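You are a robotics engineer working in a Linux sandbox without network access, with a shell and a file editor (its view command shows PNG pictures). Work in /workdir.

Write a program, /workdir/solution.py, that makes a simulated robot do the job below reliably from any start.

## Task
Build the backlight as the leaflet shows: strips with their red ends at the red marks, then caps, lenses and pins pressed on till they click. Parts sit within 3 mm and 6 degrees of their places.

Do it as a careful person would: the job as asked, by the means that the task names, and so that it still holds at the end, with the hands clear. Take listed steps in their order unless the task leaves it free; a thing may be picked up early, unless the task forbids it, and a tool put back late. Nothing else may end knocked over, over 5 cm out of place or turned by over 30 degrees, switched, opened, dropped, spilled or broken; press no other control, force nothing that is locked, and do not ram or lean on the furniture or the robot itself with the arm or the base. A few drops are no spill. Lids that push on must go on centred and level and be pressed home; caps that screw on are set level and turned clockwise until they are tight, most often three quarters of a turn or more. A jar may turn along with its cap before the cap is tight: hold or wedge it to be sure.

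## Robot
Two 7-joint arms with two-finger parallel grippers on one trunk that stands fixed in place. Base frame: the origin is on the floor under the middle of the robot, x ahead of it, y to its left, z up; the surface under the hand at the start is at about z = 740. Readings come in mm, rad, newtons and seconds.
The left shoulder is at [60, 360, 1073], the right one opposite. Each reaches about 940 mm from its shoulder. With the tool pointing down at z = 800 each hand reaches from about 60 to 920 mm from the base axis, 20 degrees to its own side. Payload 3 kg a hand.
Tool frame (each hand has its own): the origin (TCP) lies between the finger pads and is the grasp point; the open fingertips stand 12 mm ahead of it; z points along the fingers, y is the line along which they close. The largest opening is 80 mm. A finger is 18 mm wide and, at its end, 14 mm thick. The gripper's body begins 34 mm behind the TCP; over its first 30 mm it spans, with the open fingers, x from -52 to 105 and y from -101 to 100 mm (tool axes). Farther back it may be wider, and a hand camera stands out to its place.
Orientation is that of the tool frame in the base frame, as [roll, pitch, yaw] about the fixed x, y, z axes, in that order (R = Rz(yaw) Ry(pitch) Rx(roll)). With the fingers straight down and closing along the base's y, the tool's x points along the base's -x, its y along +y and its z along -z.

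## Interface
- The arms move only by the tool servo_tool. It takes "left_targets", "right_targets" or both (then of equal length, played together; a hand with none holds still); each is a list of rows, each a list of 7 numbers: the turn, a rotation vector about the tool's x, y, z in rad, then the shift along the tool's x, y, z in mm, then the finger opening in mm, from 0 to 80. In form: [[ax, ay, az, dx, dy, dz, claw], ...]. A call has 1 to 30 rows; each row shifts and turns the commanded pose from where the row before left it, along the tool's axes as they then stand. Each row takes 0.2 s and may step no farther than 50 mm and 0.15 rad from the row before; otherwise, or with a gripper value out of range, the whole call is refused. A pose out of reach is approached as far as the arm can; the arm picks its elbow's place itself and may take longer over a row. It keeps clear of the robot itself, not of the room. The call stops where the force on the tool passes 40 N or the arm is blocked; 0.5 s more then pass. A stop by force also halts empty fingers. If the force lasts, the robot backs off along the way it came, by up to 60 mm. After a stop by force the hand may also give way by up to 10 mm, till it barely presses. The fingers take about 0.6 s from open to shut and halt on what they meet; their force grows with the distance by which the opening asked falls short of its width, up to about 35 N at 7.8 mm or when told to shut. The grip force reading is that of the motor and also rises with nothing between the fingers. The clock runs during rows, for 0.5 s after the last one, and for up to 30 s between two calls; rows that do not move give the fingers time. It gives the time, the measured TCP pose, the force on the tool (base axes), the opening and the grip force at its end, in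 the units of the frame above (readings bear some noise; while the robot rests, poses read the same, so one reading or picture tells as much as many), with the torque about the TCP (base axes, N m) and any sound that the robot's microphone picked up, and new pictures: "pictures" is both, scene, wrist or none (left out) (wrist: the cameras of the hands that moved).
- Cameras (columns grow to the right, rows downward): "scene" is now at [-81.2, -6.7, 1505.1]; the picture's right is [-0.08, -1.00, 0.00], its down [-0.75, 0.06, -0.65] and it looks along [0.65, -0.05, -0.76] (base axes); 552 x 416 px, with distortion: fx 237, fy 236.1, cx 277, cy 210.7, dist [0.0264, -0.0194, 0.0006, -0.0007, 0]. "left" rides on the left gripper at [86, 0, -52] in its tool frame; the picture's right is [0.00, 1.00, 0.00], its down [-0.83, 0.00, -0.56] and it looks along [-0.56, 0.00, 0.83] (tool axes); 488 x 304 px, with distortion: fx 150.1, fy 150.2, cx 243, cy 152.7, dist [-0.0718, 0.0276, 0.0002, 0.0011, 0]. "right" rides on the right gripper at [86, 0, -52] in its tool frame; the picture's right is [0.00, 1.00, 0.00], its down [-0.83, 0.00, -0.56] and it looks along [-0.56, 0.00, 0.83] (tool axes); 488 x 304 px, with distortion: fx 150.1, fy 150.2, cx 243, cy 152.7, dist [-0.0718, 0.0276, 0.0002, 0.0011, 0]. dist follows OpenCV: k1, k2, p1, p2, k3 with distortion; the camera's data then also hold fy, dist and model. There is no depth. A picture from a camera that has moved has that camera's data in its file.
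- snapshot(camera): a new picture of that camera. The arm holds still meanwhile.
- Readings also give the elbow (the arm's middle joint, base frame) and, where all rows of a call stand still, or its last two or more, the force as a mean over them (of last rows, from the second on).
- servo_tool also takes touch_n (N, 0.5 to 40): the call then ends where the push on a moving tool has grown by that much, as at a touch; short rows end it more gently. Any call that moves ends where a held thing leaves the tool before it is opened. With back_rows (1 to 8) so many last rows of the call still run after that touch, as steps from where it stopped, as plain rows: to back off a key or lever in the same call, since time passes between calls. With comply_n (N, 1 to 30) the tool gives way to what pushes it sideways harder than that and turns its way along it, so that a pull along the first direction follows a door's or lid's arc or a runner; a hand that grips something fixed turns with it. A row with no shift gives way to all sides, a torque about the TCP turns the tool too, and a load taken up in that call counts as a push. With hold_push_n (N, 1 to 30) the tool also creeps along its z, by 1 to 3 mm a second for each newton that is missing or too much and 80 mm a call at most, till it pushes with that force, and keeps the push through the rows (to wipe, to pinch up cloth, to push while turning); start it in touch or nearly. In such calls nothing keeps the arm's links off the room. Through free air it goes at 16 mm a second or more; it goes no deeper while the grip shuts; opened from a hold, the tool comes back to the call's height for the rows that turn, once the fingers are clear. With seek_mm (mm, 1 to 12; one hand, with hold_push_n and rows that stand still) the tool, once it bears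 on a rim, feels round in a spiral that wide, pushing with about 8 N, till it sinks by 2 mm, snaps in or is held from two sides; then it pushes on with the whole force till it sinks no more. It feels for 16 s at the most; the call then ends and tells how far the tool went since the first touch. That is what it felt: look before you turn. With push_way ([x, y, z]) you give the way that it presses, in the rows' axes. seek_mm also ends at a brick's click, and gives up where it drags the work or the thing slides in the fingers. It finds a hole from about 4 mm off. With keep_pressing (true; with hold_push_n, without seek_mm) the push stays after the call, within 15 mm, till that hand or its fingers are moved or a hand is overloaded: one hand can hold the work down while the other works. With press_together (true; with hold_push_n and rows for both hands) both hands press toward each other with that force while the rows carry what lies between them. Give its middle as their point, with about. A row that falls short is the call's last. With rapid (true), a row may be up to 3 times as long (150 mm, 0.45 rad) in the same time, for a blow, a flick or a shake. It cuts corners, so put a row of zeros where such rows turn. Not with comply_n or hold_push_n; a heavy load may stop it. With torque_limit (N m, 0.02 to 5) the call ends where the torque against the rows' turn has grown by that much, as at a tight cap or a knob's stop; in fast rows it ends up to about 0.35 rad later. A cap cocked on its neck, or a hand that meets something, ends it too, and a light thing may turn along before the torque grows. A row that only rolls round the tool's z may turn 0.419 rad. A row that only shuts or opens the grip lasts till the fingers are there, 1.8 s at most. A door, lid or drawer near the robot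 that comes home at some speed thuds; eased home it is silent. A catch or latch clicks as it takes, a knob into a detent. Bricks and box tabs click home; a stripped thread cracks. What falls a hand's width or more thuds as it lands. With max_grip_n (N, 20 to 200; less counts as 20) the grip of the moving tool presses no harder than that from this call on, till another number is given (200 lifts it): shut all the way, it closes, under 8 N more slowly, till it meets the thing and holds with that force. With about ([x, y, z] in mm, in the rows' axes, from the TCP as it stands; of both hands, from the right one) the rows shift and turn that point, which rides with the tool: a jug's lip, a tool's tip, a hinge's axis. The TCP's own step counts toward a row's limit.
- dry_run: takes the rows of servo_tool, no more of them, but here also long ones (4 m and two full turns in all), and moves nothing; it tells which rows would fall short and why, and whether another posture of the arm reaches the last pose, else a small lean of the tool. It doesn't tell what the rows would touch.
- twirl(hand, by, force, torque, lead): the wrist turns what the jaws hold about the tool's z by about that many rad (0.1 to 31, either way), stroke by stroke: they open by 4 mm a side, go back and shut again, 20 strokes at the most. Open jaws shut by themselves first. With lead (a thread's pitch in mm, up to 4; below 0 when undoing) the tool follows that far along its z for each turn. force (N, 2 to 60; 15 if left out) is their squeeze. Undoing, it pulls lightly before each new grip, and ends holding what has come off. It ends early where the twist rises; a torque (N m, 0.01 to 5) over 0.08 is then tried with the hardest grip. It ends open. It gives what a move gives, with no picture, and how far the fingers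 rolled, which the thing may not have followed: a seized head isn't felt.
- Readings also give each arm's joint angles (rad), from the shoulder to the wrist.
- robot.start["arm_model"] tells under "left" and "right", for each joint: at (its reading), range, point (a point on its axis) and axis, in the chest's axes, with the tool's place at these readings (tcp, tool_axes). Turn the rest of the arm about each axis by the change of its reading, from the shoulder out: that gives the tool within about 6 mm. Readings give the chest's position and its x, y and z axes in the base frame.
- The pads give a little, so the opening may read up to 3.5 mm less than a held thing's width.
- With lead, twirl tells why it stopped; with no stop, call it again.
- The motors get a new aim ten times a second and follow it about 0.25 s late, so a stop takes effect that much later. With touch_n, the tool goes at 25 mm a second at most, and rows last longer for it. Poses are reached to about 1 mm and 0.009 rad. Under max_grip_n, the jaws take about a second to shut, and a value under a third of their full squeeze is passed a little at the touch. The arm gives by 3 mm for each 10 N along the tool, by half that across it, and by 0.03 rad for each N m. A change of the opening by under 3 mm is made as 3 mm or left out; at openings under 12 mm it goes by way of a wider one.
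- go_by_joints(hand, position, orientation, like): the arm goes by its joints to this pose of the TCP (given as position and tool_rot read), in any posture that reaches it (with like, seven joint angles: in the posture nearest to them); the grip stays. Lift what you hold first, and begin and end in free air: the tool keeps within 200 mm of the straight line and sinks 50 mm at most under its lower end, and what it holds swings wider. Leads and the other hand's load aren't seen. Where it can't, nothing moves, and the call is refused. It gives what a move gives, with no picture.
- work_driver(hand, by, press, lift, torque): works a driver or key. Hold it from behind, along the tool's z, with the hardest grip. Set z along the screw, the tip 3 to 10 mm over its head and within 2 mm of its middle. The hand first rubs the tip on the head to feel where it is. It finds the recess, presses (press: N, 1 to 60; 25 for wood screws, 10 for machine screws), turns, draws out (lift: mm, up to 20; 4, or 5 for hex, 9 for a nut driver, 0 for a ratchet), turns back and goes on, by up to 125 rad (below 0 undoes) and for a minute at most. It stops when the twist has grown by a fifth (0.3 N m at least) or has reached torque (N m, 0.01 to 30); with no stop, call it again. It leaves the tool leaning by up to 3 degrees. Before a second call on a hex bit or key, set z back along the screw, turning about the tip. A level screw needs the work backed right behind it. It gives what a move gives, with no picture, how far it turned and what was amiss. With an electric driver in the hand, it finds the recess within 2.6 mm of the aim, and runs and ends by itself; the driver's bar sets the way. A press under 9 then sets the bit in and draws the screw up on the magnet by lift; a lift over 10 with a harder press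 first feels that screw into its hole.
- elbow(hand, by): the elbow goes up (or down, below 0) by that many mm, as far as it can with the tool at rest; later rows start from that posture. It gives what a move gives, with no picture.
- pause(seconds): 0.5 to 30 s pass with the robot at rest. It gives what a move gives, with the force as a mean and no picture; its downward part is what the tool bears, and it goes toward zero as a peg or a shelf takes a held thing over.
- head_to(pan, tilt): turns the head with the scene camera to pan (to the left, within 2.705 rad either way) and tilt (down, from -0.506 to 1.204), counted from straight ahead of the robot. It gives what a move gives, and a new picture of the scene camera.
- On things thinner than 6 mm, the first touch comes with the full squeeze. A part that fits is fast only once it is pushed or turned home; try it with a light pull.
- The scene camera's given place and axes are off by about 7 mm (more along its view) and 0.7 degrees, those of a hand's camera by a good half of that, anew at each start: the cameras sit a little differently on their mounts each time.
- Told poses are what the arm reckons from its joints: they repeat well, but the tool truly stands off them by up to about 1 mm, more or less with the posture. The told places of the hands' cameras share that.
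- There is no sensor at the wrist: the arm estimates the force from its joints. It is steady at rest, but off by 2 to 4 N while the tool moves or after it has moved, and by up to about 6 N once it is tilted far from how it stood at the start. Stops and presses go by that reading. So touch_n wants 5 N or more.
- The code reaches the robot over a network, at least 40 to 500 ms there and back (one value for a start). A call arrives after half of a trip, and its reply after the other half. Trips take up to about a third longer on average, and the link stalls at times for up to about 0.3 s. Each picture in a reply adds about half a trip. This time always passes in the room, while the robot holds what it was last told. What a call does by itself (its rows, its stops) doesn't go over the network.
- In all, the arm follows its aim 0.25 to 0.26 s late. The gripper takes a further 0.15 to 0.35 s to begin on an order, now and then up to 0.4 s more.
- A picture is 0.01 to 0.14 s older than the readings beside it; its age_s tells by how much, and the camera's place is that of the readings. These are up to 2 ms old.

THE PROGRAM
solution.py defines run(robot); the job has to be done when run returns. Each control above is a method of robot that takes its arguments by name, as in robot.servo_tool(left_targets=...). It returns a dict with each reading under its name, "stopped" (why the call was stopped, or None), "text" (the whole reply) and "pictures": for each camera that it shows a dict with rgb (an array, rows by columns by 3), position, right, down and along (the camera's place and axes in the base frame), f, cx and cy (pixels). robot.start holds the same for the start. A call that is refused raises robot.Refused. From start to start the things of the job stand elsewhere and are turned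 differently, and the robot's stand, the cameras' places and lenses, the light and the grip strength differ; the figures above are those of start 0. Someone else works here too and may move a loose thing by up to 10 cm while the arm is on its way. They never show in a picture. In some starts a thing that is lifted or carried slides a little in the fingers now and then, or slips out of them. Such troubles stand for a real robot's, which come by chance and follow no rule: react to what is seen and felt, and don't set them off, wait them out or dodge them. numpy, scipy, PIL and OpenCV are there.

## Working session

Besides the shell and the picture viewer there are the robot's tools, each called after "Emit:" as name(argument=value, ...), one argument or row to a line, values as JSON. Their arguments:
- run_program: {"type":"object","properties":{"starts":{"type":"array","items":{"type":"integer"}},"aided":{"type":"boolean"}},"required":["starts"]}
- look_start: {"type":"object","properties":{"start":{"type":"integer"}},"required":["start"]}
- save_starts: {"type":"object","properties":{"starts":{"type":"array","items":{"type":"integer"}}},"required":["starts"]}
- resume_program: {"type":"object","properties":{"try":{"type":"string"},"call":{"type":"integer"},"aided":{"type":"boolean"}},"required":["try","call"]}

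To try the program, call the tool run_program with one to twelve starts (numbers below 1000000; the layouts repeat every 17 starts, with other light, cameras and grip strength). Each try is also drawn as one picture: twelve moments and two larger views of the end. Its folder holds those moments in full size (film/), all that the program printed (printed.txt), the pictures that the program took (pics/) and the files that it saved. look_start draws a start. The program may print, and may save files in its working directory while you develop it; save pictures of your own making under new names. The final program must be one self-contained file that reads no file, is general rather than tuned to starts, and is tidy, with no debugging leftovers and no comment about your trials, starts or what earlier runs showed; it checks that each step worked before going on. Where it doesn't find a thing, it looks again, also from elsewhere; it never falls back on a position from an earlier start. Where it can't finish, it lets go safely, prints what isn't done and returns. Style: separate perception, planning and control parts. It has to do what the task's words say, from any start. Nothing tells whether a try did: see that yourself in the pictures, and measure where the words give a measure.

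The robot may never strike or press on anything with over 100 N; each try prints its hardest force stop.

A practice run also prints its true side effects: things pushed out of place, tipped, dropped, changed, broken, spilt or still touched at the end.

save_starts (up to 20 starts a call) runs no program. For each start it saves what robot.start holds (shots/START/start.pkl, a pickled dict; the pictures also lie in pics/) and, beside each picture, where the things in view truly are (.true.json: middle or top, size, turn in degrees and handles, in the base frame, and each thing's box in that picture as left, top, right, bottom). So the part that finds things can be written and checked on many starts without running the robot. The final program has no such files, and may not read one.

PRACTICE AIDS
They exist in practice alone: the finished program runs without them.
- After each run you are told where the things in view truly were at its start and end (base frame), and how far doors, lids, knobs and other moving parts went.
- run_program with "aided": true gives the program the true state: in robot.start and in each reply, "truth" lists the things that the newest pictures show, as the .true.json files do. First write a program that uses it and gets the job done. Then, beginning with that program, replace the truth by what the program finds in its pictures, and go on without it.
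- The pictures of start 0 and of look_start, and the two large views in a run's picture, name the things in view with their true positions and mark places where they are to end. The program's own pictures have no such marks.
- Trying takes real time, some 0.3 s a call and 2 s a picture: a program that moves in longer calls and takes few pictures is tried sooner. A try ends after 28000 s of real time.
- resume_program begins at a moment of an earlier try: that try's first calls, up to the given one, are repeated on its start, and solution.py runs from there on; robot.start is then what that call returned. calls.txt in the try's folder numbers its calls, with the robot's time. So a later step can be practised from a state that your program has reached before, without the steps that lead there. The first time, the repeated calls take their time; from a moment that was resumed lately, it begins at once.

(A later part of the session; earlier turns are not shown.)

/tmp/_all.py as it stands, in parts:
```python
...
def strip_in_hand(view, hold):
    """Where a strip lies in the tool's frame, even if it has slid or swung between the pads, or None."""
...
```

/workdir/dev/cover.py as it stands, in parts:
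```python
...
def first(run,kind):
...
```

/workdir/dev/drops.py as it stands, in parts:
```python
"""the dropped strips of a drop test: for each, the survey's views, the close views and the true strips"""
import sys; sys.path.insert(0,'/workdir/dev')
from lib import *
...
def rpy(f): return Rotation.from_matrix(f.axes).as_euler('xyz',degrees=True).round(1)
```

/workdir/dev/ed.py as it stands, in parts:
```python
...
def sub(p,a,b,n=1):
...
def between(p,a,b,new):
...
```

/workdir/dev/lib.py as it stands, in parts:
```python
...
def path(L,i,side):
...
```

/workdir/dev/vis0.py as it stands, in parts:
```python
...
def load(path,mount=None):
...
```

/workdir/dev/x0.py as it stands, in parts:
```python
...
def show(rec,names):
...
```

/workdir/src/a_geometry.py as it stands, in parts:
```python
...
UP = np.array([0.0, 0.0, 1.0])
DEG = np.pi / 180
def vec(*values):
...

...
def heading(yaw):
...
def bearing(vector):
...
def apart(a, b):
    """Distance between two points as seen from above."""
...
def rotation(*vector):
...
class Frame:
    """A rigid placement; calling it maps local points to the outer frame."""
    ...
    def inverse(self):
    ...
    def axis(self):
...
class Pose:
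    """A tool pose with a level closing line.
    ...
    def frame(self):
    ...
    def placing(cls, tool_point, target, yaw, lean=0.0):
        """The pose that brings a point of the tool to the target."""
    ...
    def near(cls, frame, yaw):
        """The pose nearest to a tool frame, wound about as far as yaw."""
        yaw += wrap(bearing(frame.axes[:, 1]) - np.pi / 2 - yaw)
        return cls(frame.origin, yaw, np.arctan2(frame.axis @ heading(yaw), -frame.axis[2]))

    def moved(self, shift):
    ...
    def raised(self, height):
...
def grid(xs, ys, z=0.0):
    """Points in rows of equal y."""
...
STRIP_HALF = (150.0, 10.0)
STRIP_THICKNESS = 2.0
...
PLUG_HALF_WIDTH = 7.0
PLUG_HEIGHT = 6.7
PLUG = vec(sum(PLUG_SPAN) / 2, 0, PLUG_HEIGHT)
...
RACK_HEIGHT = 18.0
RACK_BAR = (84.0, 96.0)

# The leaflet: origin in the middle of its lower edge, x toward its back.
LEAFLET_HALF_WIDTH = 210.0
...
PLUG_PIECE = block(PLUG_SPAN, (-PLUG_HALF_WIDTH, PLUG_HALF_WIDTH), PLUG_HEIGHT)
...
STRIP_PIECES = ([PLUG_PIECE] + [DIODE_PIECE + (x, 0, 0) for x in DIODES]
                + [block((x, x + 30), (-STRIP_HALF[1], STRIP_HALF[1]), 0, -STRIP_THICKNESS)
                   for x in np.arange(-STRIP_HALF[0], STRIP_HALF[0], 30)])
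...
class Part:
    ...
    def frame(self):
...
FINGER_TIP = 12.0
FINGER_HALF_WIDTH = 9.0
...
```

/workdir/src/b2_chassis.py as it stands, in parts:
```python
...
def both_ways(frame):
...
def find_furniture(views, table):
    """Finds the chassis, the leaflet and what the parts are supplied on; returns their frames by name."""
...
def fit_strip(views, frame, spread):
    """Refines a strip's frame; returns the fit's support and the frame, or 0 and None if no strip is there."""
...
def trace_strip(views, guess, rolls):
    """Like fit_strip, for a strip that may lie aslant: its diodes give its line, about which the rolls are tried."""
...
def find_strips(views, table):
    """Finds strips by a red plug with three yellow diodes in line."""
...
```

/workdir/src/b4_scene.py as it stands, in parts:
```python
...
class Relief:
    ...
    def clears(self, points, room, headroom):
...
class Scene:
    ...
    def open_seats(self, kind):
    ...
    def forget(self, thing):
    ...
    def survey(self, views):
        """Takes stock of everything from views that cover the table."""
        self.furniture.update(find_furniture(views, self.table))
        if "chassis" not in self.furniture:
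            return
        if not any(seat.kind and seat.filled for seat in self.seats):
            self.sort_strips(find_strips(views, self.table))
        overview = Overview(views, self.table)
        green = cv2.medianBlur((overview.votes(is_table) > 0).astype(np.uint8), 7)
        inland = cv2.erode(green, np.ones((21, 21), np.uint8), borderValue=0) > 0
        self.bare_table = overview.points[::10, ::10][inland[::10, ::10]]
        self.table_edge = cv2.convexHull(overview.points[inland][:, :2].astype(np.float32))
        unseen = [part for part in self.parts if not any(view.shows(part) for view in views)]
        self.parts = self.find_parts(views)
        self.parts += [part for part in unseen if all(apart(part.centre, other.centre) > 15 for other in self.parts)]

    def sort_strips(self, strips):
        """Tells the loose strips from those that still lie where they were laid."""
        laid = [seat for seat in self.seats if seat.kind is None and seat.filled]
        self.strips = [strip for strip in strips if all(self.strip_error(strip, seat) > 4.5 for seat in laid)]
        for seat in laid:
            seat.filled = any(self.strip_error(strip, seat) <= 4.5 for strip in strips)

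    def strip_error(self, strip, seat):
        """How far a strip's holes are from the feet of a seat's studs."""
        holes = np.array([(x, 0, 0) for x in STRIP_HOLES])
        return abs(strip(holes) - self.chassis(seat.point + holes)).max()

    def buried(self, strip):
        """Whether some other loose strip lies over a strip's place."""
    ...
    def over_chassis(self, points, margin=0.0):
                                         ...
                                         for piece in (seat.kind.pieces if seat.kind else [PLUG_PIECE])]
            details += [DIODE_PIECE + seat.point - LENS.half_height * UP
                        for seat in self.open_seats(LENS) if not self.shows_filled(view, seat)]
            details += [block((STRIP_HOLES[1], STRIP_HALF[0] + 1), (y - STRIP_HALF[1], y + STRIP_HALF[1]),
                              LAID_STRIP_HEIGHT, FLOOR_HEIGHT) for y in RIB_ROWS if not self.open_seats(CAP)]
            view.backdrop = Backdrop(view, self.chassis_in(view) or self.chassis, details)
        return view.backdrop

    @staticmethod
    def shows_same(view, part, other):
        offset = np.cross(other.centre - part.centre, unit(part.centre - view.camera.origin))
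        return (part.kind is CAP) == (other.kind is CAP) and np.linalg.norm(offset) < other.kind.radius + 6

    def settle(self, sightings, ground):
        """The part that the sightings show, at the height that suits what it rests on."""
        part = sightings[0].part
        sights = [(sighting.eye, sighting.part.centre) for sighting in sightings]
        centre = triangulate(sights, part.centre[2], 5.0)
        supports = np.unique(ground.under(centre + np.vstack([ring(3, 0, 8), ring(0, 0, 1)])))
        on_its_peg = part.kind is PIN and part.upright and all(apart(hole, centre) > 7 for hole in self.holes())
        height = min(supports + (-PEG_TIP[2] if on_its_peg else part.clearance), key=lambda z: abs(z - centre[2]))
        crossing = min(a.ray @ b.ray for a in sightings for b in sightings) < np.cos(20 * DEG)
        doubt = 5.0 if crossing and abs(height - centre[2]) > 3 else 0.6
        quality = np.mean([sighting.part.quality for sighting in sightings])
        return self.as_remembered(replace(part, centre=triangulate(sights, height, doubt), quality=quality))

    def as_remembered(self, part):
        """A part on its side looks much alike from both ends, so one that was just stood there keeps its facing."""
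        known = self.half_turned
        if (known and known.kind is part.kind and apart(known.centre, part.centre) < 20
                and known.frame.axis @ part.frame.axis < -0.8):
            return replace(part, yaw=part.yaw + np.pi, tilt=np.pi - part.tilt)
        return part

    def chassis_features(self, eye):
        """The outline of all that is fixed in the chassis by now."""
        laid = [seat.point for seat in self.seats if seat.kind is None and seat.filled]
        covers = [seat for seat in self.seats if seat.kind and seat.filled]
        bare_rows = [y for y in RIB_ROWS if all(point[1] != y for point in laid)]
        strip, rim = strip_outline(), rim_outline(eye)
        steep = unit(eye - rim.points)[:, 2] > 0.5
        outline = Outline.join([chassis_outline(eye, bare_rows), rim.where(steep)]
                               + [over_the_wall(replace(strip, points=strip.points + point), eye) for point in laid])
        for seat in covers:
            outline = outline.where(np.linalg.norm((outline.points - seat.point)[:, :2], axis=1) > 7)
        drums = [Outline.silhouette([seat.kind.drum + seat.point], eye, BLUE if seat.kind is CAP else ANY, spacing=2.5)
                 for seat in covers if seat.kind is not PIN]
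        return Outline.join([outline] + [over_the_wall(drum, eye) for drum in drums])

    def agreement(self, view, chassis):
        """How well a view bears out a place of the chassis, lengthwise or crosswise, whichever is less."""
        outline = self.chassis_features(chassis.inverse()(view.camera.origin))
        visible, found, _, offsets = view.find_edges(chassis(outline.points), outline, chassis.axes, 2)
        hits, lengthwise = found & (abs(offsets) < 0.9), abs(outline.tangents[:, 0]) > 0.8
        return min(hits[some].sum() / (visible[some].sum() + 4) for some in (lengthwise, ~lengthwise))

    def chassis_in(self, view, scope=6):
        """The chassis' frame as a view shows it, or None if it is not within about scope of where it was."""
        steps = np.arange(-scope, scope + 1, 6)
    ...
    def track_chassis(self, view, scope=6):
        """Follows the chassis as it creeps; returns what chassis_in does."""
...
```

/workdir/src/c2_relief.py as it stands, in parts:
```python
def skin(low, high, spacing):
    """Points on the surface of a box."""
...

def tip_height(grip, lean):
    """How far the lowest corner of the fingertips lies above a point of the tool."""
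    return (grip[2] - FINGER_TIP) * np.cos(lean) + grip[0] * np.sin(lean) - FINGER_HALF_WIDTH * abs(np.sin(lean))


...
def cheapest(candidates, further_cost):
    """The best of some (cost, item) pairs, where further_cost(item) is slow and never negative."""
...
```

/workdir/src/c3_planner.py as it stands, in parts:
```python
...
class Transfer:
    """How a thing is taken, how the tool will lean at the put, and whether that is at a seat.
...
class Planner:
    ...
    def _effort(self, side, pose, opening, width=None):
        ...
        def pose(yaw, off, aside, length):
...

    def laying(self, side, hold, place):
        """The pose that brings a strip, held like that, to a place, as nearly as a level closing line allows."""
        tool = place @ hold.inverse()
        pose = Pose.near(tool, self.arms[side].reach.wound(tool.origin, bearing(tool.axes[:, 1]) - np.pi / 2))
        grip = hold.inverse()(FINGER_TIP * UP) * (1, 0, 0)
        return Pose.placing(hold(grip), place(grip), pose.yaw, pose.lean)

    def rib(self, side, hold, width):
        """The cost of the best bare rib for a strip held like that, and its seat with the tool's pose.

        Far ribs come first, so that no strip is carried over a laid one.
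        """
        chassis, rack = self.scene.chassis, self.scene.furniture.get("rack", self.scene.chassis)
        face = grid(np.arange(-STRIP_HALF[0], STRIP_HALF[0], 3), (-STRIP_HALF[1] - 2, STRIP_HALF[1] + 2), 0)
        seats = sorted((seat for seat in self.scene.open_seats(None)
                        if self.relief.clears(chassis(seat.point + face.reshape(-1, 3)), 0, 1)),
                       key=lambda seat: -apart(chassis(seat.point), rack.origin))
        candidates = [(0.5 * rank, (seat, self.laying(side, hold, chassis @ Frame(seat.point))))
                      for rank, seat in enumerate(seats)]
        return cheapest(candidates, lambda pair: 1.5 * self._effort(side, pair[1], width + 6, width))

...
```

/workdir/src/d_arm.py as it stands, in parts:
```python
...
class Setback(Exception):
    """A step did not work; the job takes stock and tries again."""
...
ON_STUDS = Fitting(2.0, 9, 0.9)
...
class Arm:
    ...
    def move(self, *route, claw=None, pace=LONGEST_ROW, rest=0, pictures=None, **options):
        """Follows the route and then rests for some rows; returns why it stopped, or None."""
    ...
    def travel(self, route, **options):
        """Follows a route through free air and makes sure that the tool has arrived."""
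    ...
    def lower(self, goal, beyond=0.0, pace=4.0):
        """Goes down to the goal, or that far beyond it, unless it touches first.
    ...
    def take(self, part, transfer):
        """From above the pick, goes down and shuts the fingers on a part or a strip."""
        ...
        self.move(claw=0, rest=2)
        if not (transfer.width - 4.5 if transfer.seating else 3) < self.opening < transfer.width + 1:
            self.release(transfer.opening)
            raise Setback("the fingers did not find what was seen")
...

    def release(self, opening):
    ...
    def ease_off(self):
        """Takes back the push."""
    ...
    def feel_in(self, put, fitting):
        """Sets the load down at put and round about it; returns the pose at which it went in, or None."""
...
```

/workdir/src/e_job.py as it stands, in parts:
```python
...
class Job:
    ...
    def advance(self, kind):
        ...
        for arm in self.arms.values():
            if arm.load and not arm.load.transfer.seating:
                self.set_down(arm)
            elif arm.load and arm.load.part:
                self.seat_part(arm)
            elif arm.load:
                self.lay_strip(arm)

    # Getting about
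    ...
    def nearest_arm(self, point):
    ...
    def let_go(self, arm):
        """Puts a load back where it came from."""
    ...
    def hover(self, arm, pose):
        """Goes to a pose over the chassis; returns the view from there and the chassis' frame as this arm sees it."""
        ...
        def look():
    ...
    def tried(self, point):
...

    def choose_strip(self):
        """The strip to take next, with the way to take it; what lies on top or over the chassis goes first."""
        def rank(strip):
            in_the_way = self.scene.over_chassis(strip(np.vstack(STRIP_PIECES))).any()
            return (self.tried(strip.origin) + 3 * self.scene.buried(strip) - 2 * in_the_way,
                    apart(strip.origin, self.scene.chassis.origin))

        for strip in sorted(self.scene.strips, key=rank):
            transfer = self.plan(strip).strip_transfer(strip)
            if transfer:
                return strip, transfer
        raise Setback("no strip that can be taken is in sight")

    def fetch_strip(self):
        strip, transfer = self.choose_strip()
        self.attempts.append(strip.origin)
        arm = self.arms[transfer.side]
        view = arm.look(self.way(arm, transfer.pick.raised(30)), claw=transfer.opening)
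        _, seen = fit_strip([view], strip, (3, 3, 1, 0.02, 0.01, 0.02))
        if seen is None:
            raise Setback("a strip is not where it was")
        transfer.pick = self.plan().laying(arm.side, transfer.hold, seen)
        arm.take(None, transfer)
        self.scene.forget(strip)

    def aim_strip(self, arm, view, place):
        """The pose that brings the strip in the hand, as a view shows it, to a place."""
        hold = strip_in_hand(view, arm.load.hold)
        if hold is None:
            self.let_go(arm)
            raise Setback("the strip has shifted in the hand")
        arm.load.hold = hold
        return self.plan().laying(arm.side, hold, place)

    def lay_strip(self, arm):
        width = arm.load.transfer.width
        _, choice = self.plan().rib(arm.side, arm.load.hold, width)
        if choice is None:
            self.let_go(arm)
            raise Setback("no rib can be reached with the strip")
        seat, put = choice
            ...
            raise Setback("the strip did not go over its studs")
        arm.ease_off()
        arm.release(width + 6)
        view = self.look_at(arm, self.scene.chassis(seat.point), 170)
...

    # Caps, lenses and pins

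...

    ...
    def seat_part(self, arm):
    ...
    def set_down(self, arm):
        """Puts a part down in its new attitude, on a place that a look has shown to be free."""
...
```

```bash
cd /workdir; python3 - <<'E'
import sys; sys.path.insert(0,'/workdir/dev')
from ed import *
sub('a_geometry.py','''        return cls(frame.origin, yaw, np.arctan2(frame.axis @ heading(yaw), -frame.axis[2]))
''','''        x, _, z = heading(yaw) @ frame.axes
        return cls(frame.origin, yaw, np.arctan2(z, -x))
''')
sub('a_geometry.py','''RACK_BAR = (84.0, 96.0)
''','''RACK_BAR = (84.0, 96.0)
RACK_ROWS = (-50.0, 0.0, 50.0)
''')
sub('c2_relief.py','''

def tip_height(''','''
STRIP_POINTS = np.vstack([skin((-STRIP_HALF[0], -STRIP_HALF[1], -STRIP_THICKNESS), (*STRIP_HALF, 0), 2.0),
                          skin(PLUG_PIECE.min(0), PLUG_PIECE.max(0), 1.0)])


def tip_height(''')
between('c3_planner.py','''    @staticmethod
    def _strip_grips():''','''    def laying(''','''    @staticmethod
    def _strip_grips(strip):
        """The cost of each way of holding a strip, with its frame in the tool's and the bite that it lacks.

        The last item tells whether the strip is held squarely enough to go over its studs.
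        """
        roll = np.clip(np.arctan2(strip.axes[2, 1], strip.axes[2, 2]), -80 * DEG, 80 * DEG)
        for turn, lean in itertools.product(vec(0, 180, 90, -90) * DEG, vec(0, -10, 10, -20, 20) * DEG):
            across = abs(np.sin(turn)) < 0.5
            rolled = Frame(axes=rotation(roll if across else 0, 0, 0))
            edge, plug = (rolled([(0, -y, z), (0, y, z)])[:, 2].min()
                          for y, z in ((STRIP_HALF[1], 0), (PLUG_HALF_WIDTH, PLUG_HEIGHT)))
            if across and abs(roll) < 22 * DEG:
                for offset, spare in itertools.product((0, -18, 18, -45, 45, -64, 64, -100, 100, 125), (0, 1.5, 3)):
                    tool = Pose(vec(offset, 0, edge + 7.5 + spare), turn, lean)
                    yield (abs(lean) * 7 + abs(offset) / 30 + spare ** 2 * (0.6 + abs(offset) / 60),
                           tool.frame.inverse() @ rolled, spare, abs(roll) < 9 * DEG)
            for spare in (0, 2, 4):
                tip = plug - PLUG_HEIGHT + 1 + spare + FINGER_HALF_WIDTH * abs(np.sin(lean))
                tool = Pose.placing(FINGER_TIP * UP, vec(PLUG[0], 0, tip), turn, lean)
                yield abs(lean) * 14 + 3 + spare ** 2 / 2, tool.frame.inverse() @ rolled, spare, False

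    def strip_transfer(self, strip, tried):
        """The best way to take a strip to a bare rib, or else to the rack, where it will lie flat, or None."""
        def further_cost(transfer):
            effort = self._effort(transfer.side, transfer.pick, transfer.opening, transfer.width)
            return effort + self.bed(transfer, transfer.hold)[0] if np.isfinite(effort) else effort

        detour_cost = 2 if any(apart(strip.origin, point) < 15 for point in tried) else 20
        candidates = []
        for cost, hold, spare, square in self._strip_grips(strip):
            x, y, z = hold(STRIP_POINTS).T
            y = y[(abs(x) < FINGER_HALF_WIDTH) & (z < FINGER_TIP + 0.5) & (abs(y) < 25)]
            hold, width = Frame((0, -(y.min() + y.max()) / 2, 0)) @ hold, round(np.ptp(y))
            for side in self.arms:
                pick = self.laying(side, hold, strip)
                repeats = sum(apart(pick.position, point) < 8 for point in tried)
                candidates += [(cost + 3 * repeats + gap_cost + detour_cost * (not seating),
                                Transfer(side, pick, hold, width, width + 2 * gap, pick.lean, seating, spare))
                               for gap_cost, gap in ((0, 7), (2, 3.5)) for seating in {square, False}]
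        return cheapest(candidates, further_cost)[1]

''')
between('c3_planner.py','''    def rib(self''','''    # Caps, lenses and pins''','''    def bed(self, transfer, hold):
        """The cost of the best place for a strip held like that, and that place, its seat and the tool's pose.

        Far ribs come first, so that no strip is carried over a laid one.
        """
        chassis, rack = self.scene.chassis, self.scene.furniture.get("rack")
        if transfer.seating:
            places = sorted(((chassis @ Frame(seat.point), seat) for seat in self.scene.open_seats(None)),
                            key=lambda pair: -apart(pair[0].origin, (rack or chassis).origin))
        else:
            places = [(way @ Frame((0, y, RACK_HEIGHT + STRIP_THICKNESS)), None)
                      for y in RACK_ROWS for way in (both_ways(rack) if rack else ())]
        face = grid(np.arange(-STRIP_HALF[0], STRIP_HALF[0], 3), (-STRIP_HALF[1] - 2, 0, STRIP_HALF[1] + 2))
        free = [(place, seat) for place, seat in places if self.relief.clears(place(face.reshape(-1, 3)), 0, 1)]
        candidates = []
        for rank, (place, seat) in enumerate(free):
            put = self.laying(transfer.side, hold, place)
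            put = put.raised(STRIP_HALF[1] * abs((put.frame @ hold).axes[2, 1]) * (seat is None))
            candidates.append((0.5 * rank if seat else 0.2 * abs(put.yaw - transfer.pick.yaw), (place, seat, put)))
        return cheapest(candidates,
                        lambda choice: 1.5 * self._effort(transfer.side, choice[2], transfer.width + 6, transfer.width))

''')
sub('b4_scene.py','''        if not any(seat.kind and seat.filled for seat in self.seats):
            self.sort_strips(find_strips(views, self.table))
''','''        self.strips = self.loose_strips(find_strips(views, self.table)) if self.open_seats(None) else []
''')
between('b4_scene.py','    def sort_strips(','    def strip_error(','''    def loose_strips(self, strips):
        """Leaves out the strips that have been laid."""
        for seat in self.seats:
            if seat.kind is None and seat.filled and strips:
                nearest = min(strips, key=lambda strip: self.strip_error(strip, seat))
                strips = [strip for strip in strips if strip is not nearest or self.strip_error(strip, seat) > 14]
        return strips

''')
sub('d_arm.py','''        if not (transfer.width - 4.5 if transfer.seating else 3) < self.opening < transfer.width + 1:
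''','''        widest = transfer.width if part else 2 * STRIP_HALF[1]
        if not (transfer.width - 4.5 if transfer.seating else 3) < self.opening < widest + 1:
''')
sub('e_job.py','''            if arm.load and not arm.load.transfer.seating:
                self.set_down(arm)
            elif arm.load and arm.load.part:
                self.seat_part(arm)
            elif arm.load:
                self.lay_strip(arm)
''','''            if arm.load and arm.load.part:
                (self.seat_part if arm.load.transfer.seating else self.set_down)(arm)
            elif arm.load:
                (self.lay_strip if arm.load.transfer.seating else self.rest_strip)(arm)
''')
between('e_job.py','    def choose_strip(','''        arm.ease_off()
        arm.release(width + 6)''','''    def choose_strip(self):
        """The strip to take next; what lies on top or over the chassis goes first."""
        def rank(strip):
            in_the_way = self.scene.over_chassis(strip(np.vstack(STRIP_PIECES))).any()
            return (self.tried(strip.origin) + 3 * self.scene.buried(strip) - 2 * in_the_way,
                    apart(strip.origin, self.scene.chassis.origin))

        if not self.scene.strips:
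            raise Setback("no loose strip is in sight")
        return min(self.scene.strips, key=rank)

    def inspect_strip(self, strip):
        """Replaces a strip in the scene by what close views from above and from both sides show."""
        arm, plan = self.nearest_arm(strip.origin), self.plan()
        poses = [plan.look(arm.side, strip.origin, 170, slant * DEG, strip.yaw + (turn + vec(0, -20, 20)) * DEG)[1]
                 for slant, turn in ((32, 90), (0, 90), (32, -90))]
        views = [arm.look(self.way(arm, pose)) for pose in poses if pose]
        _, seen = trace_strip(views, strip, np.arange(-80, 81, 20) * DEG)
        self.scene.forget(strip)
        self.scene.strips.append(seen or strip)
        return seen or strip

    def fetch_strip(self):
        strip = self.inspect_strip(self.choose_strip())
        transfer = self.plan(strip).strip_transfer(strip, self.attempts)
        self.attempts.append(strip.origin)
        if transfer is None:
            raise Setback("a strip can't be taken")
        self.attempts.append(transfer.pick.position)
        arm = self.arms[transfer.side]
        view = arm.look(self.way(arm, transfer.pick.raised(30)), claw=transfer.opening)
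        _, seen = fit_strip([view], strip, (3, 3, 1, 0.02, 0.01, 0.02))
        if seen is None:
            raise Setback("a strip is not where it was")
        transfer.pick = self.plan().laying(arm.side, transfer.hold, seen)
        arm.take(None, transfer)
        self.scene.forget(strip)
        self.attempts = [point for point in self.attempts if apart(point, strip.origin) > 15]

    def aim_strip(self, arm, view, place):
        """The pose that brings the strip in the hand, as a view shows it, to a place."""
        hold = strip_in_hand(view, arm.load.hold)
        if hold is None:
            raise Setback("the strip has shifted in the hand")
        arm.load.hold = hold
        return self.plan().laying(arm.side, hold, place)

    def rest_strip(self, arm):
        """Puts a strip on the rack, to be taken afresh; one that stands on its edge is tipped onto its back."""
        _, choice = self.plan().bed(arm.load.transfer, arm.load.hold)
        if choice is None:
            self.let_go(arm)
            raise Setback("there is no place for the strip")
        place, _, put = choice
        arm.travel(self.way(arm, put.raised(self.HOVER + 10)))
        arm.lower(put, beyond=0.5)
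        face = (arm.tool @ arm.load.hold).axis
        if face[2] < 0.7:
            arm.move(arm.pose.moved(-12 * heading(bearing(face))), claw=arm.opening + 14, pace=4, rest=2)
        arm.release(40)
        self.scene.strips.append(place)

    def lay_strip(self, arm):
        transfer = arm.load.transfer
        _, choice = self.plan().bed(transfer, arm.load.hold)
        transfer.seating = False
        if choice is None:
            raise Setback("no rib can be reached with the strip")
        _, seat, put = choice
        view, chassis = self.hover(arm, put.raised(50))
        view = arm.look([self.aim_strip(arm, view, chassis @ Frame(seat.point)).raised(20)])
        chassis = self.scene.track_chassis(view) or chassis
        put = self.aim_strip(arm, view, chassis @ Frame(seat.point))
        if arm.feel_in(put, ON_STUDS) is None:
            raise Setback("the strip did not go over its studs")
''')
sub('e_job.py','''        arm.ease_off()
        arm.release(width + 6)''','''        arm.ease_off()
        arm.release(transfer.width + 6)''')
E
cat > dev/d2.py <<'E'
from drops import *
C=pickle.load(open('/tmp/dropcases.pkl','rb'))
for c in C:
    if len(sys.argv)>1 and not any(c['label'].startswith(a) for a in sys.argv[1:]): continue
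    for v in c['survey']+c['close']: v.rgb=v.rgb.astype(np.float32)
    job=c['job']; sc=job.scene
    for a in job.arms.values(): a.load=None
    key='/tmp/dropscene_%s_%d.pkl'%(c['run'],c['n'])
    if os.path.exists(key): sc.strips,strip,sc.furniture,filled=pickle.load(open(key,'rb'))
    else:
        sc.furniture.update(find_furniture(c['survey'],sc.table)); sc.strips=sc.loose_strips(find_strips(c['survey'],sc.table))
        x,y=map(float,re.search(r'\((.*?),(.*?)\)',c['label']).groups())
        strip=next((s for s in sc.strips if apart(s.origin,sc.chassis((x,y,0)))<8),None)
        if strip is not None:
            seen=trace_strip(c['close'],strip,np.arange(-80,81,20)*DEG)[1] or strip; sc.forget(strip); sc.strips.append(seen); strip=seen
        pickle.dump((sc.strips,strip,sc.furniture,None),open(key,'wb'))
    if strip is None: print(c['label'],'not found'); continue
    t0=time.time(); tr=job.plan(strip).strip_transfer(strip,[])
    if tr is None: print(c['label'],'NO TRANSFER',rpy(strip)[:2],round(time.time()-t0,1)); continue
    g=tr.hold.inverse()
    if not tr.seating or tr.spare or abs(g.origin[0])>50: print(c['label'],rpy(strip)[:2],tr.side,'seat' if tr.seating else 'REST',g.origin.round(1),'along' if abs(g.axes[0,1])>.7 else 'across',f'lean {tr.pick.lean/DEG:.0f} w{tr.width} o{tr.opening} spare {tr.spare}',round(time.time()-t0,1))
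    c['survey']=c['close']=None
E
cd dev; time python3 d2.py
```

```text
300 DROP 1 (-37,103) yaw 147 tilt 10 z 4..44 [-7.5 -5.3] right REST [-0.  -0.9  6.1] across lean -5 w20 o34 spare 0 0.5
300 DROP 2 (-16,17) yaw 69 tilt 0 z 19..28 [-0.3  0. ] right REST [-0.  -0.   7.5] across lean 0 w20 o34 spare 0 0.6
300 DROP 3 (0,1) yaw -0 tilt 0 z 11..20 [-1.1 -0.1] right REST [ 0.  -0.2  7.3] across lean 0 w20 o34 spare 0 0.6
300 DROP 4 (2,0) yaw 0 tilt 0 z 21..30 [ 0.1 -0. ] right REST [-0.   0.   7.5] across lean 0 w20 o34 spare 0 0.6
300 DROP 5 (-7,80) yaw 22 tilt 10 z 4..36 [ 8.2 -3.7] right REST [64.  1.  6.] across lean -4 w20 o34 spare 0 0.5
300 DROP 6 (-4,65) yaw 11 tilt 10 z 6..28 [ 9.  -1.9] right REST [-18.    1.1   5.8] across lean 8 w20 o34 spare 0 0.5
301 DROP 1 (54,-19) yaw 7 tilt 13 z 4..34 [11.6 -3.3] right REST [45.   1.3  5.3] across lean 3 w20 o34 spare 0 0.1
301 DROP 2 (54,-19) yaw 7 tilt 13 z 4..34 [10.6 -3.4] right REST [-142.     4.1   15.4] along lean -9 w12 o26 spare 0 0.4
302 DROP 1 (36,-40) yaw 17 tilt 9 z 7..32 NO TRANSFER [ 8.  -2.6] 1.1
302 DROP 2 (27,-48) yaw 13 tilt 11 z 6..32 NO TRANSFER [ 9.6 -2.6] 0.7
302 DROP 3 (6,1) yaw 4 tilt 0 z 21..30 [-0.1 -0. ] right REST [-0.  -0.   7.5] across lean -0 w20 o34 spare 0 0.5
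302 DROP 4 (-1,-1) yaw -0 tilt 0 z 11..20 [-0.6 -0. ] right REST [-0.  -0.1  7.4] across lean -0 w20 o34 spare 0 0.5
302 DROP 5 (183,68) yaw 55 tilt 1 z 17..31 [-0.8  1. ] right REST [45.  -0.1  7.4] across lean -1 w20 o34 spare 0 0.5
302 DROP 6 (80,75) yaw 15 tilt 3 z 10..31 [ 3.6 -2.1] right REST [-45.    0.5   6.9] across lean -2 w20 o34 spare 0 0.6
303 DROP 1 (27,127) yaw -140 tilt 0 z 18..29 NO TRANSFER [-1.3  0.4] 0.9
303 DROP 2 (1,-45) yaw 0 tilt 25 z 4..21 NO TRANSFER [-23.4  -0.1] 0.1
303 DROP 3 (-1,-36) yaw -3 tilt 180 z 4..13 not found
303 DROP 4 (17,56) yaw -72 tilt 2 z 11..32 [0.4 2.4] right REST [-0.   0.1  7.4] across lean -2 w20 o34 spare 0 0.5
304 DROP 1 (165,42) yaw 64 tilt 6 z 18..31 NO TRANSFER [5.4 0.3] 1.1
304 DROP 2 (119,15) yaw 46 tilt 0 z 19..28 NO TRANSFER [0.3 0. ] 1.4
304 DROP 3 (75,14) yaw 21 tilt 9 z 4..34 NO TRANSFER [ 9.  -3.4] 1.0
304 DROP 4 (-3,-15) yaw -0 tilt 23 z 4..21 [22.5  0. ] right REST [-142.     5.7   12.6] across lean 0 w19 o33 spare 4 0.1
304 DROP 5 (143,71) yaw 39 tilt 19 z 13..38 [-17.8  -1.9] right REST [-18.   -1.6   4.1] across lean 2 w20 o34 spare 0 0.1
305 DROP 1 (86,-47) yaw 37 tilt 1 z 18..31 NO TRANSFER [ 0.6 -0.8] 1.1
305 DROP 2 (83,-47) yaw 34 tilt 1 z 18..31 NO TRANSFER [ 0.6 -0.6] 1.2
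305 DROP 3 (8,-15) yaw 1 tilt 24 z 4..21 [25.2 -0.3] right REST [-142.   -0.   13.] along lean 25 w12 o26 spare 0 0.1
305 DROP 4 (-4,83) yaw -2 tilt 0 z 4..13 NO TRANSFER [-2.1 -0.4] 0.7
306 DROP 1 (18,-41) yaw -7 tilt 4 z 4..32 NO TRANSFER [-0.6 -3.4] 1.3
306 DROP 2 (16,-73) yaw -8 tilt 56 z 4..37 [-63.1   2.1] right REST [-142.    -2.1   14.4] along lean -53 w12 o26 spare 0 0.1
306 DROP 3 (1,0) yaw 0 tilt 0 z 11..20 [-0.4  0.1] right REST [-0.  -0.1  7.4] across lean 0 w20 o34 spare 0 0.6
306 DROP 4 (-1,-1) yaw -1 tilt 0 z 21..30 [-0.5  0.1] right REST [-0.  -0.1  7.4] across lean 0 w20 o34 spare 0 0.6
307 DROP 1 (0,60) yaw -0 tilt 0 z 11..20 NO TRANSFER [ 0.5 -0. ] 1.5
307 DROP 2 (-1,61) yaw -0 tilt 0 z 11..20 NO TRANSFER [-0.1  0. ] 1.5
307 DROP 3 (40,-77) yaw -3 tilt 2 z 11..29 NO TRANSFER [-1.1 -1.7] 1.1
307 DROP 4 (39,-80) yaw -3 tilt 2 z 11..29 [-0.9 -1.7] left REST [-142.    -0.1   12.9] across lean 2 w14 o21.0 spare 0 0.9
307 DROP 5 (40,-129) yaw 1 tilt 0 z 0..9 [-0.8  0. ] left REST [-142.    0.   13.] along lean 1 w12 o26 spare 0 0.6
307 DROP 6 (-1,60) yaw -0 tilt 0 z 11..20 [-0.5  0. ] right REST [-0.  -0.1  7.4] across lean 0 w20 o34 spare 0 0.6
308 DROP 1 (-55,47) yaw -24 tilt 2 z 11..29 [0.5 1.7] right REST [-0.   0.1  7.4] across lean -2 w20 o34 spare 0 0.5
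308 DROP 2 (-47,55) yaw -25 tilt 4 z 10..30 NO TRANSFER [4.4 1.8] 1.0
308 DROP 3 (-83,5) yaw -29 tilt 2 z 11..30 NO TRANSFER [-1.5  1.7] 1.1
308 DROP 4 (0,1) yaw 0 tilt 0 z 11..20 [-0.1 -0.1] right REST [-0.  -0.   7.5] across lean 0 w20 o34 spare 0 0.5
308 DROP 5 (-172,-16) yaw -48 tilt 7 z 6..41 [ 4.9 -4.7] right REST [-64.    0.7   6.6] across lean 5 w20 o34 spare 0 0.4
308 DROP 6 (1,-60) yaw 0 tilt 0 z 11..20 [-1.3 -0.1] right REST [ 0.  -0.2  7.3] across lean 0 w20 o34 spare 0 0.5
309 DROP 1 (194,43) yaw 79 tilt 1 z 18..28 [2.2 0.3] left REST [-142.     1.9   12.7] across lean -0 w17 o31 spare 0 0.5
309 DROP 2 (148,15) yaw 63 tilt 8 z 19..31 [7.2 0.1] right REST [-45.    0.9   6.2] across lean -0 w20 o34 spare 0 0.6
309 DROP 3 (201,42) yaw 66 tilt 1 z 18..28 [0.8 0.5] right REST [45.   0.1  7.4] across lean -0 w20 o34 spare 0 0.6
309 DROP 4 (113,64) yaw 40 tilt 4 z 9..33 [ 2.6 -2.6] right REST [-18.    0.4   7. ] across lean 3 w20 o34 spare 0 0.5
309 DROP 5 (65,66) yaw 14 tilt 2 z 10..30 [ 1.3 -2. ] right REST [-18.    0.2   7.3] across lean -2 w20 o34 spare 0 0.5
309 DROP 6 (1,61) yaw 0 tilt 0 z 11..20 [0.1 0.1] right REST [0.  0.  7.5] across lean 0 w20 o34 spare 0 0.5
310 DROP 1 (-4,-46) yaw -0 tilt 23 z 4..21 NO TRANSFER [-23.   -0.1] 0.2
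310 DROP 2 (171,94) yaw 61 tilt 6 z 9..39 [-3.4 -3.7] right REST [18.  -0.5  6.9] across lean 4 w20 o34 spare 0 0.5
310 DROP 3 (-6,36) yaw -0 tilt 175 z -3..18 not found
310 DROP 4 (-1,-60) yaw -0 tilt 0 z 11..20 [-0.9 -0.1] right REST [-0.  -0.1  7.3] across lean -0 w20 o34 spare 0 0.6
311 DROP 1 (196,109) yaw 82 tilt 1 z 18..28 [1.3 0.3] right REST [18.   0.2  7.3] across lean -0 w20 o34 spare 0 0.5
311 DROP 2 (-1,-60) yaw 0 tilt 0 z 11..20 NO TRANSFER [-0.1  0. ] 1.3
311 DROP 3 (156,80) yaw 54 tilt 3 z 15..34 [2.4 2. ] right REST [-45.    0.3   7.1] across lean -2 w20 o34 spare 0 0.6
311 DROP 4 (0,59) yaw 0 tilt 0 z 11..20 [-0.3  0.1] right REST [-0.  -0.   7.4] across lean 0 w20 o34 spare 0 0.6
311 DROP 5 (144,94) yaw 42 tilt 3 z 13..34 [ 2.  -2.1] right REST [45.   0.3  7.1] across lean 2 w20 o34 spare 0 0.5
311 DROP 6 (98,83) yaw 29 tilt 3 z 13..32 [ 2.5 -1.6] right REST [-45.    0.4   7.1] across lean 2 w20 o34 spare 0 0.6
real	6m18.157s
user	6m13.658s
sys	0m2.497s
```

```bash
cd /workdir; ls; wc -l src/*.py; cmp solution.py bak/final_035.py && echo same; cat dev/d2.py; cat dev/drops.py
```

```text
__pycache__
bak
dev
pics
runs
shots
solution.py
src
start0
v
   338 src/a_geometry.py
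   284 src/b1_view.py
   297 src/b2_chassis.py
   222 src/b3_parts.py
   301 src/b4_scene.py
    62 src/c1_reach.py
    59 src/c2_relief.py
   430 src/c3_planner.py
   234 src/d_arm.py
   482 src/e_job.py
  2709 total
same
from drops import *
C=pickle.load(open('/tmp/dropcases.pkl','rb'))
for c in C:
    if len(sys.argv)>1 and not any(c['label'].startswith(a) for a in sys.argv[1:]): continue
    for v in c['survey']+c['close']: v.rgb=v.rgb.astype(np.float32)
    job=c['job']; sc=job.scene
    for a in job.arms.values(): a.load=None
    key='/tmp/dropscene_%s_%d.pkl'%(c['run'],c['n'])
    if os.path.exists(key): sc.strips,strip,sc.furniture,filled=pickle.load(open(key,'rb'))
    else:
        sc.furniture.update(find_furniture(c['survey'],sc.table)); sc.strips=sc.loose_strips(find_strips(c['survey'],sc.table))
        x,y=map(float,re.search(r'\((.*?),(.*?)\)',c['label']).groups())
        strip=next((s for s in sc.strips if apart(s.origin,sc.chassis((x,y,0)))<8),None)
        if strip is not None:
            seen=trace_strip(c['close'],strip,np.arange(-80,81,20)*DEG)[1] or strip; sc.forget(strip); sc.strips.append(seen); strip=seen
        pickle.dump((sc.strips,strip,sc.furniture,None),open(key,'wb'))
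    if strip is None: print(c['label'],'not found'); continue
    t0=time.time(); tr=job.plan(strip).strip_transfer(strip,[])
    if tr is None: print(c['label'],'NO TRANSFER',rpy(strip)[:2],round(time.time()-t0,1)); continue
    g=tr.hold.inverse()
    if not tr.seating or tr.spare or abs(g.origin[0])>50: print(c['label'],rpy(strip)[:2],tr.side,'seat' if tr.seating else 'REST',g.origin.round(1),'along' if abs(g.axes[0,1])>.7 else 'across',f'lean {tr.pick.lean/DEG:.0f} w{tr.width} o{tr.opening} spare {tr.spare}',round(time.time()-t0,1))
    c['survey']=c['close']=None
"""the dropped strips of a drop test: for each, the survey's views, the close views and the true strips"""
import sys; sys.path.insert(0,'/workdir/dev')
from lib import *
import re,os
def cases(prefix='036',only=None):
    for d in sorted(glob.glob(f'/workdir/runs/{prefix}_start*')):
        run=os.path.basename(d)
        if only and not any(run.endswith(str(o)) for o in only): continue
        D=open(d+'/detail.txt').read().split('\n'); L=rawlog(run); cur=None
        for l in D:
            m=re.match(r'\[(\d+)\|',l)
            if not m: continue
            n=int(m[1])
            if '!! DROP' in l: cur=dict(run=run,n=n,extra=[],label=run[-3:]+' '+l.split('!! ')[1])
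            elif cur and 'EXTRA' in l: cur['extra'].append(n)
            elif cur and 'FOUND' in l:
                job=state(run,n); first=max([cur['n']]+cur['extra'])
                cur['survey']=[viewat(L,i,job) for i in range(first+1,n+1) if L[i][2]['pictures']]
                cur['close']=[viewat(L,i,job) for i in cur['extra']]
                T=[]
                for i in range(n,cur['n']-1,-1):
                    for t in L[i][2].get('truth') or []:
                        if t['name']=='diode strip' and all(apart(t['centre'],u['centre'])>4 for u in T): T.append(t)
                cur['truth']=T; cur['job']=job; yield cur; cur=None
MID=vec(0,0,2.35)
def match(strip,T):
    t=min(T,key=lambda t:np.linalg.norm(strip(MID)-t['centre'])); tilt=np.degrees(np.arccos(min(1,strip.axis[2])))
    return t,strip(MID)-t['centre'],wrap(strip.yaw-t['yaw']*DEG)/DEG,tilt
def rpy(f): return Rotation.from_matrix(f.axes).as_euler('xyz',degrees=True).round(1)
```

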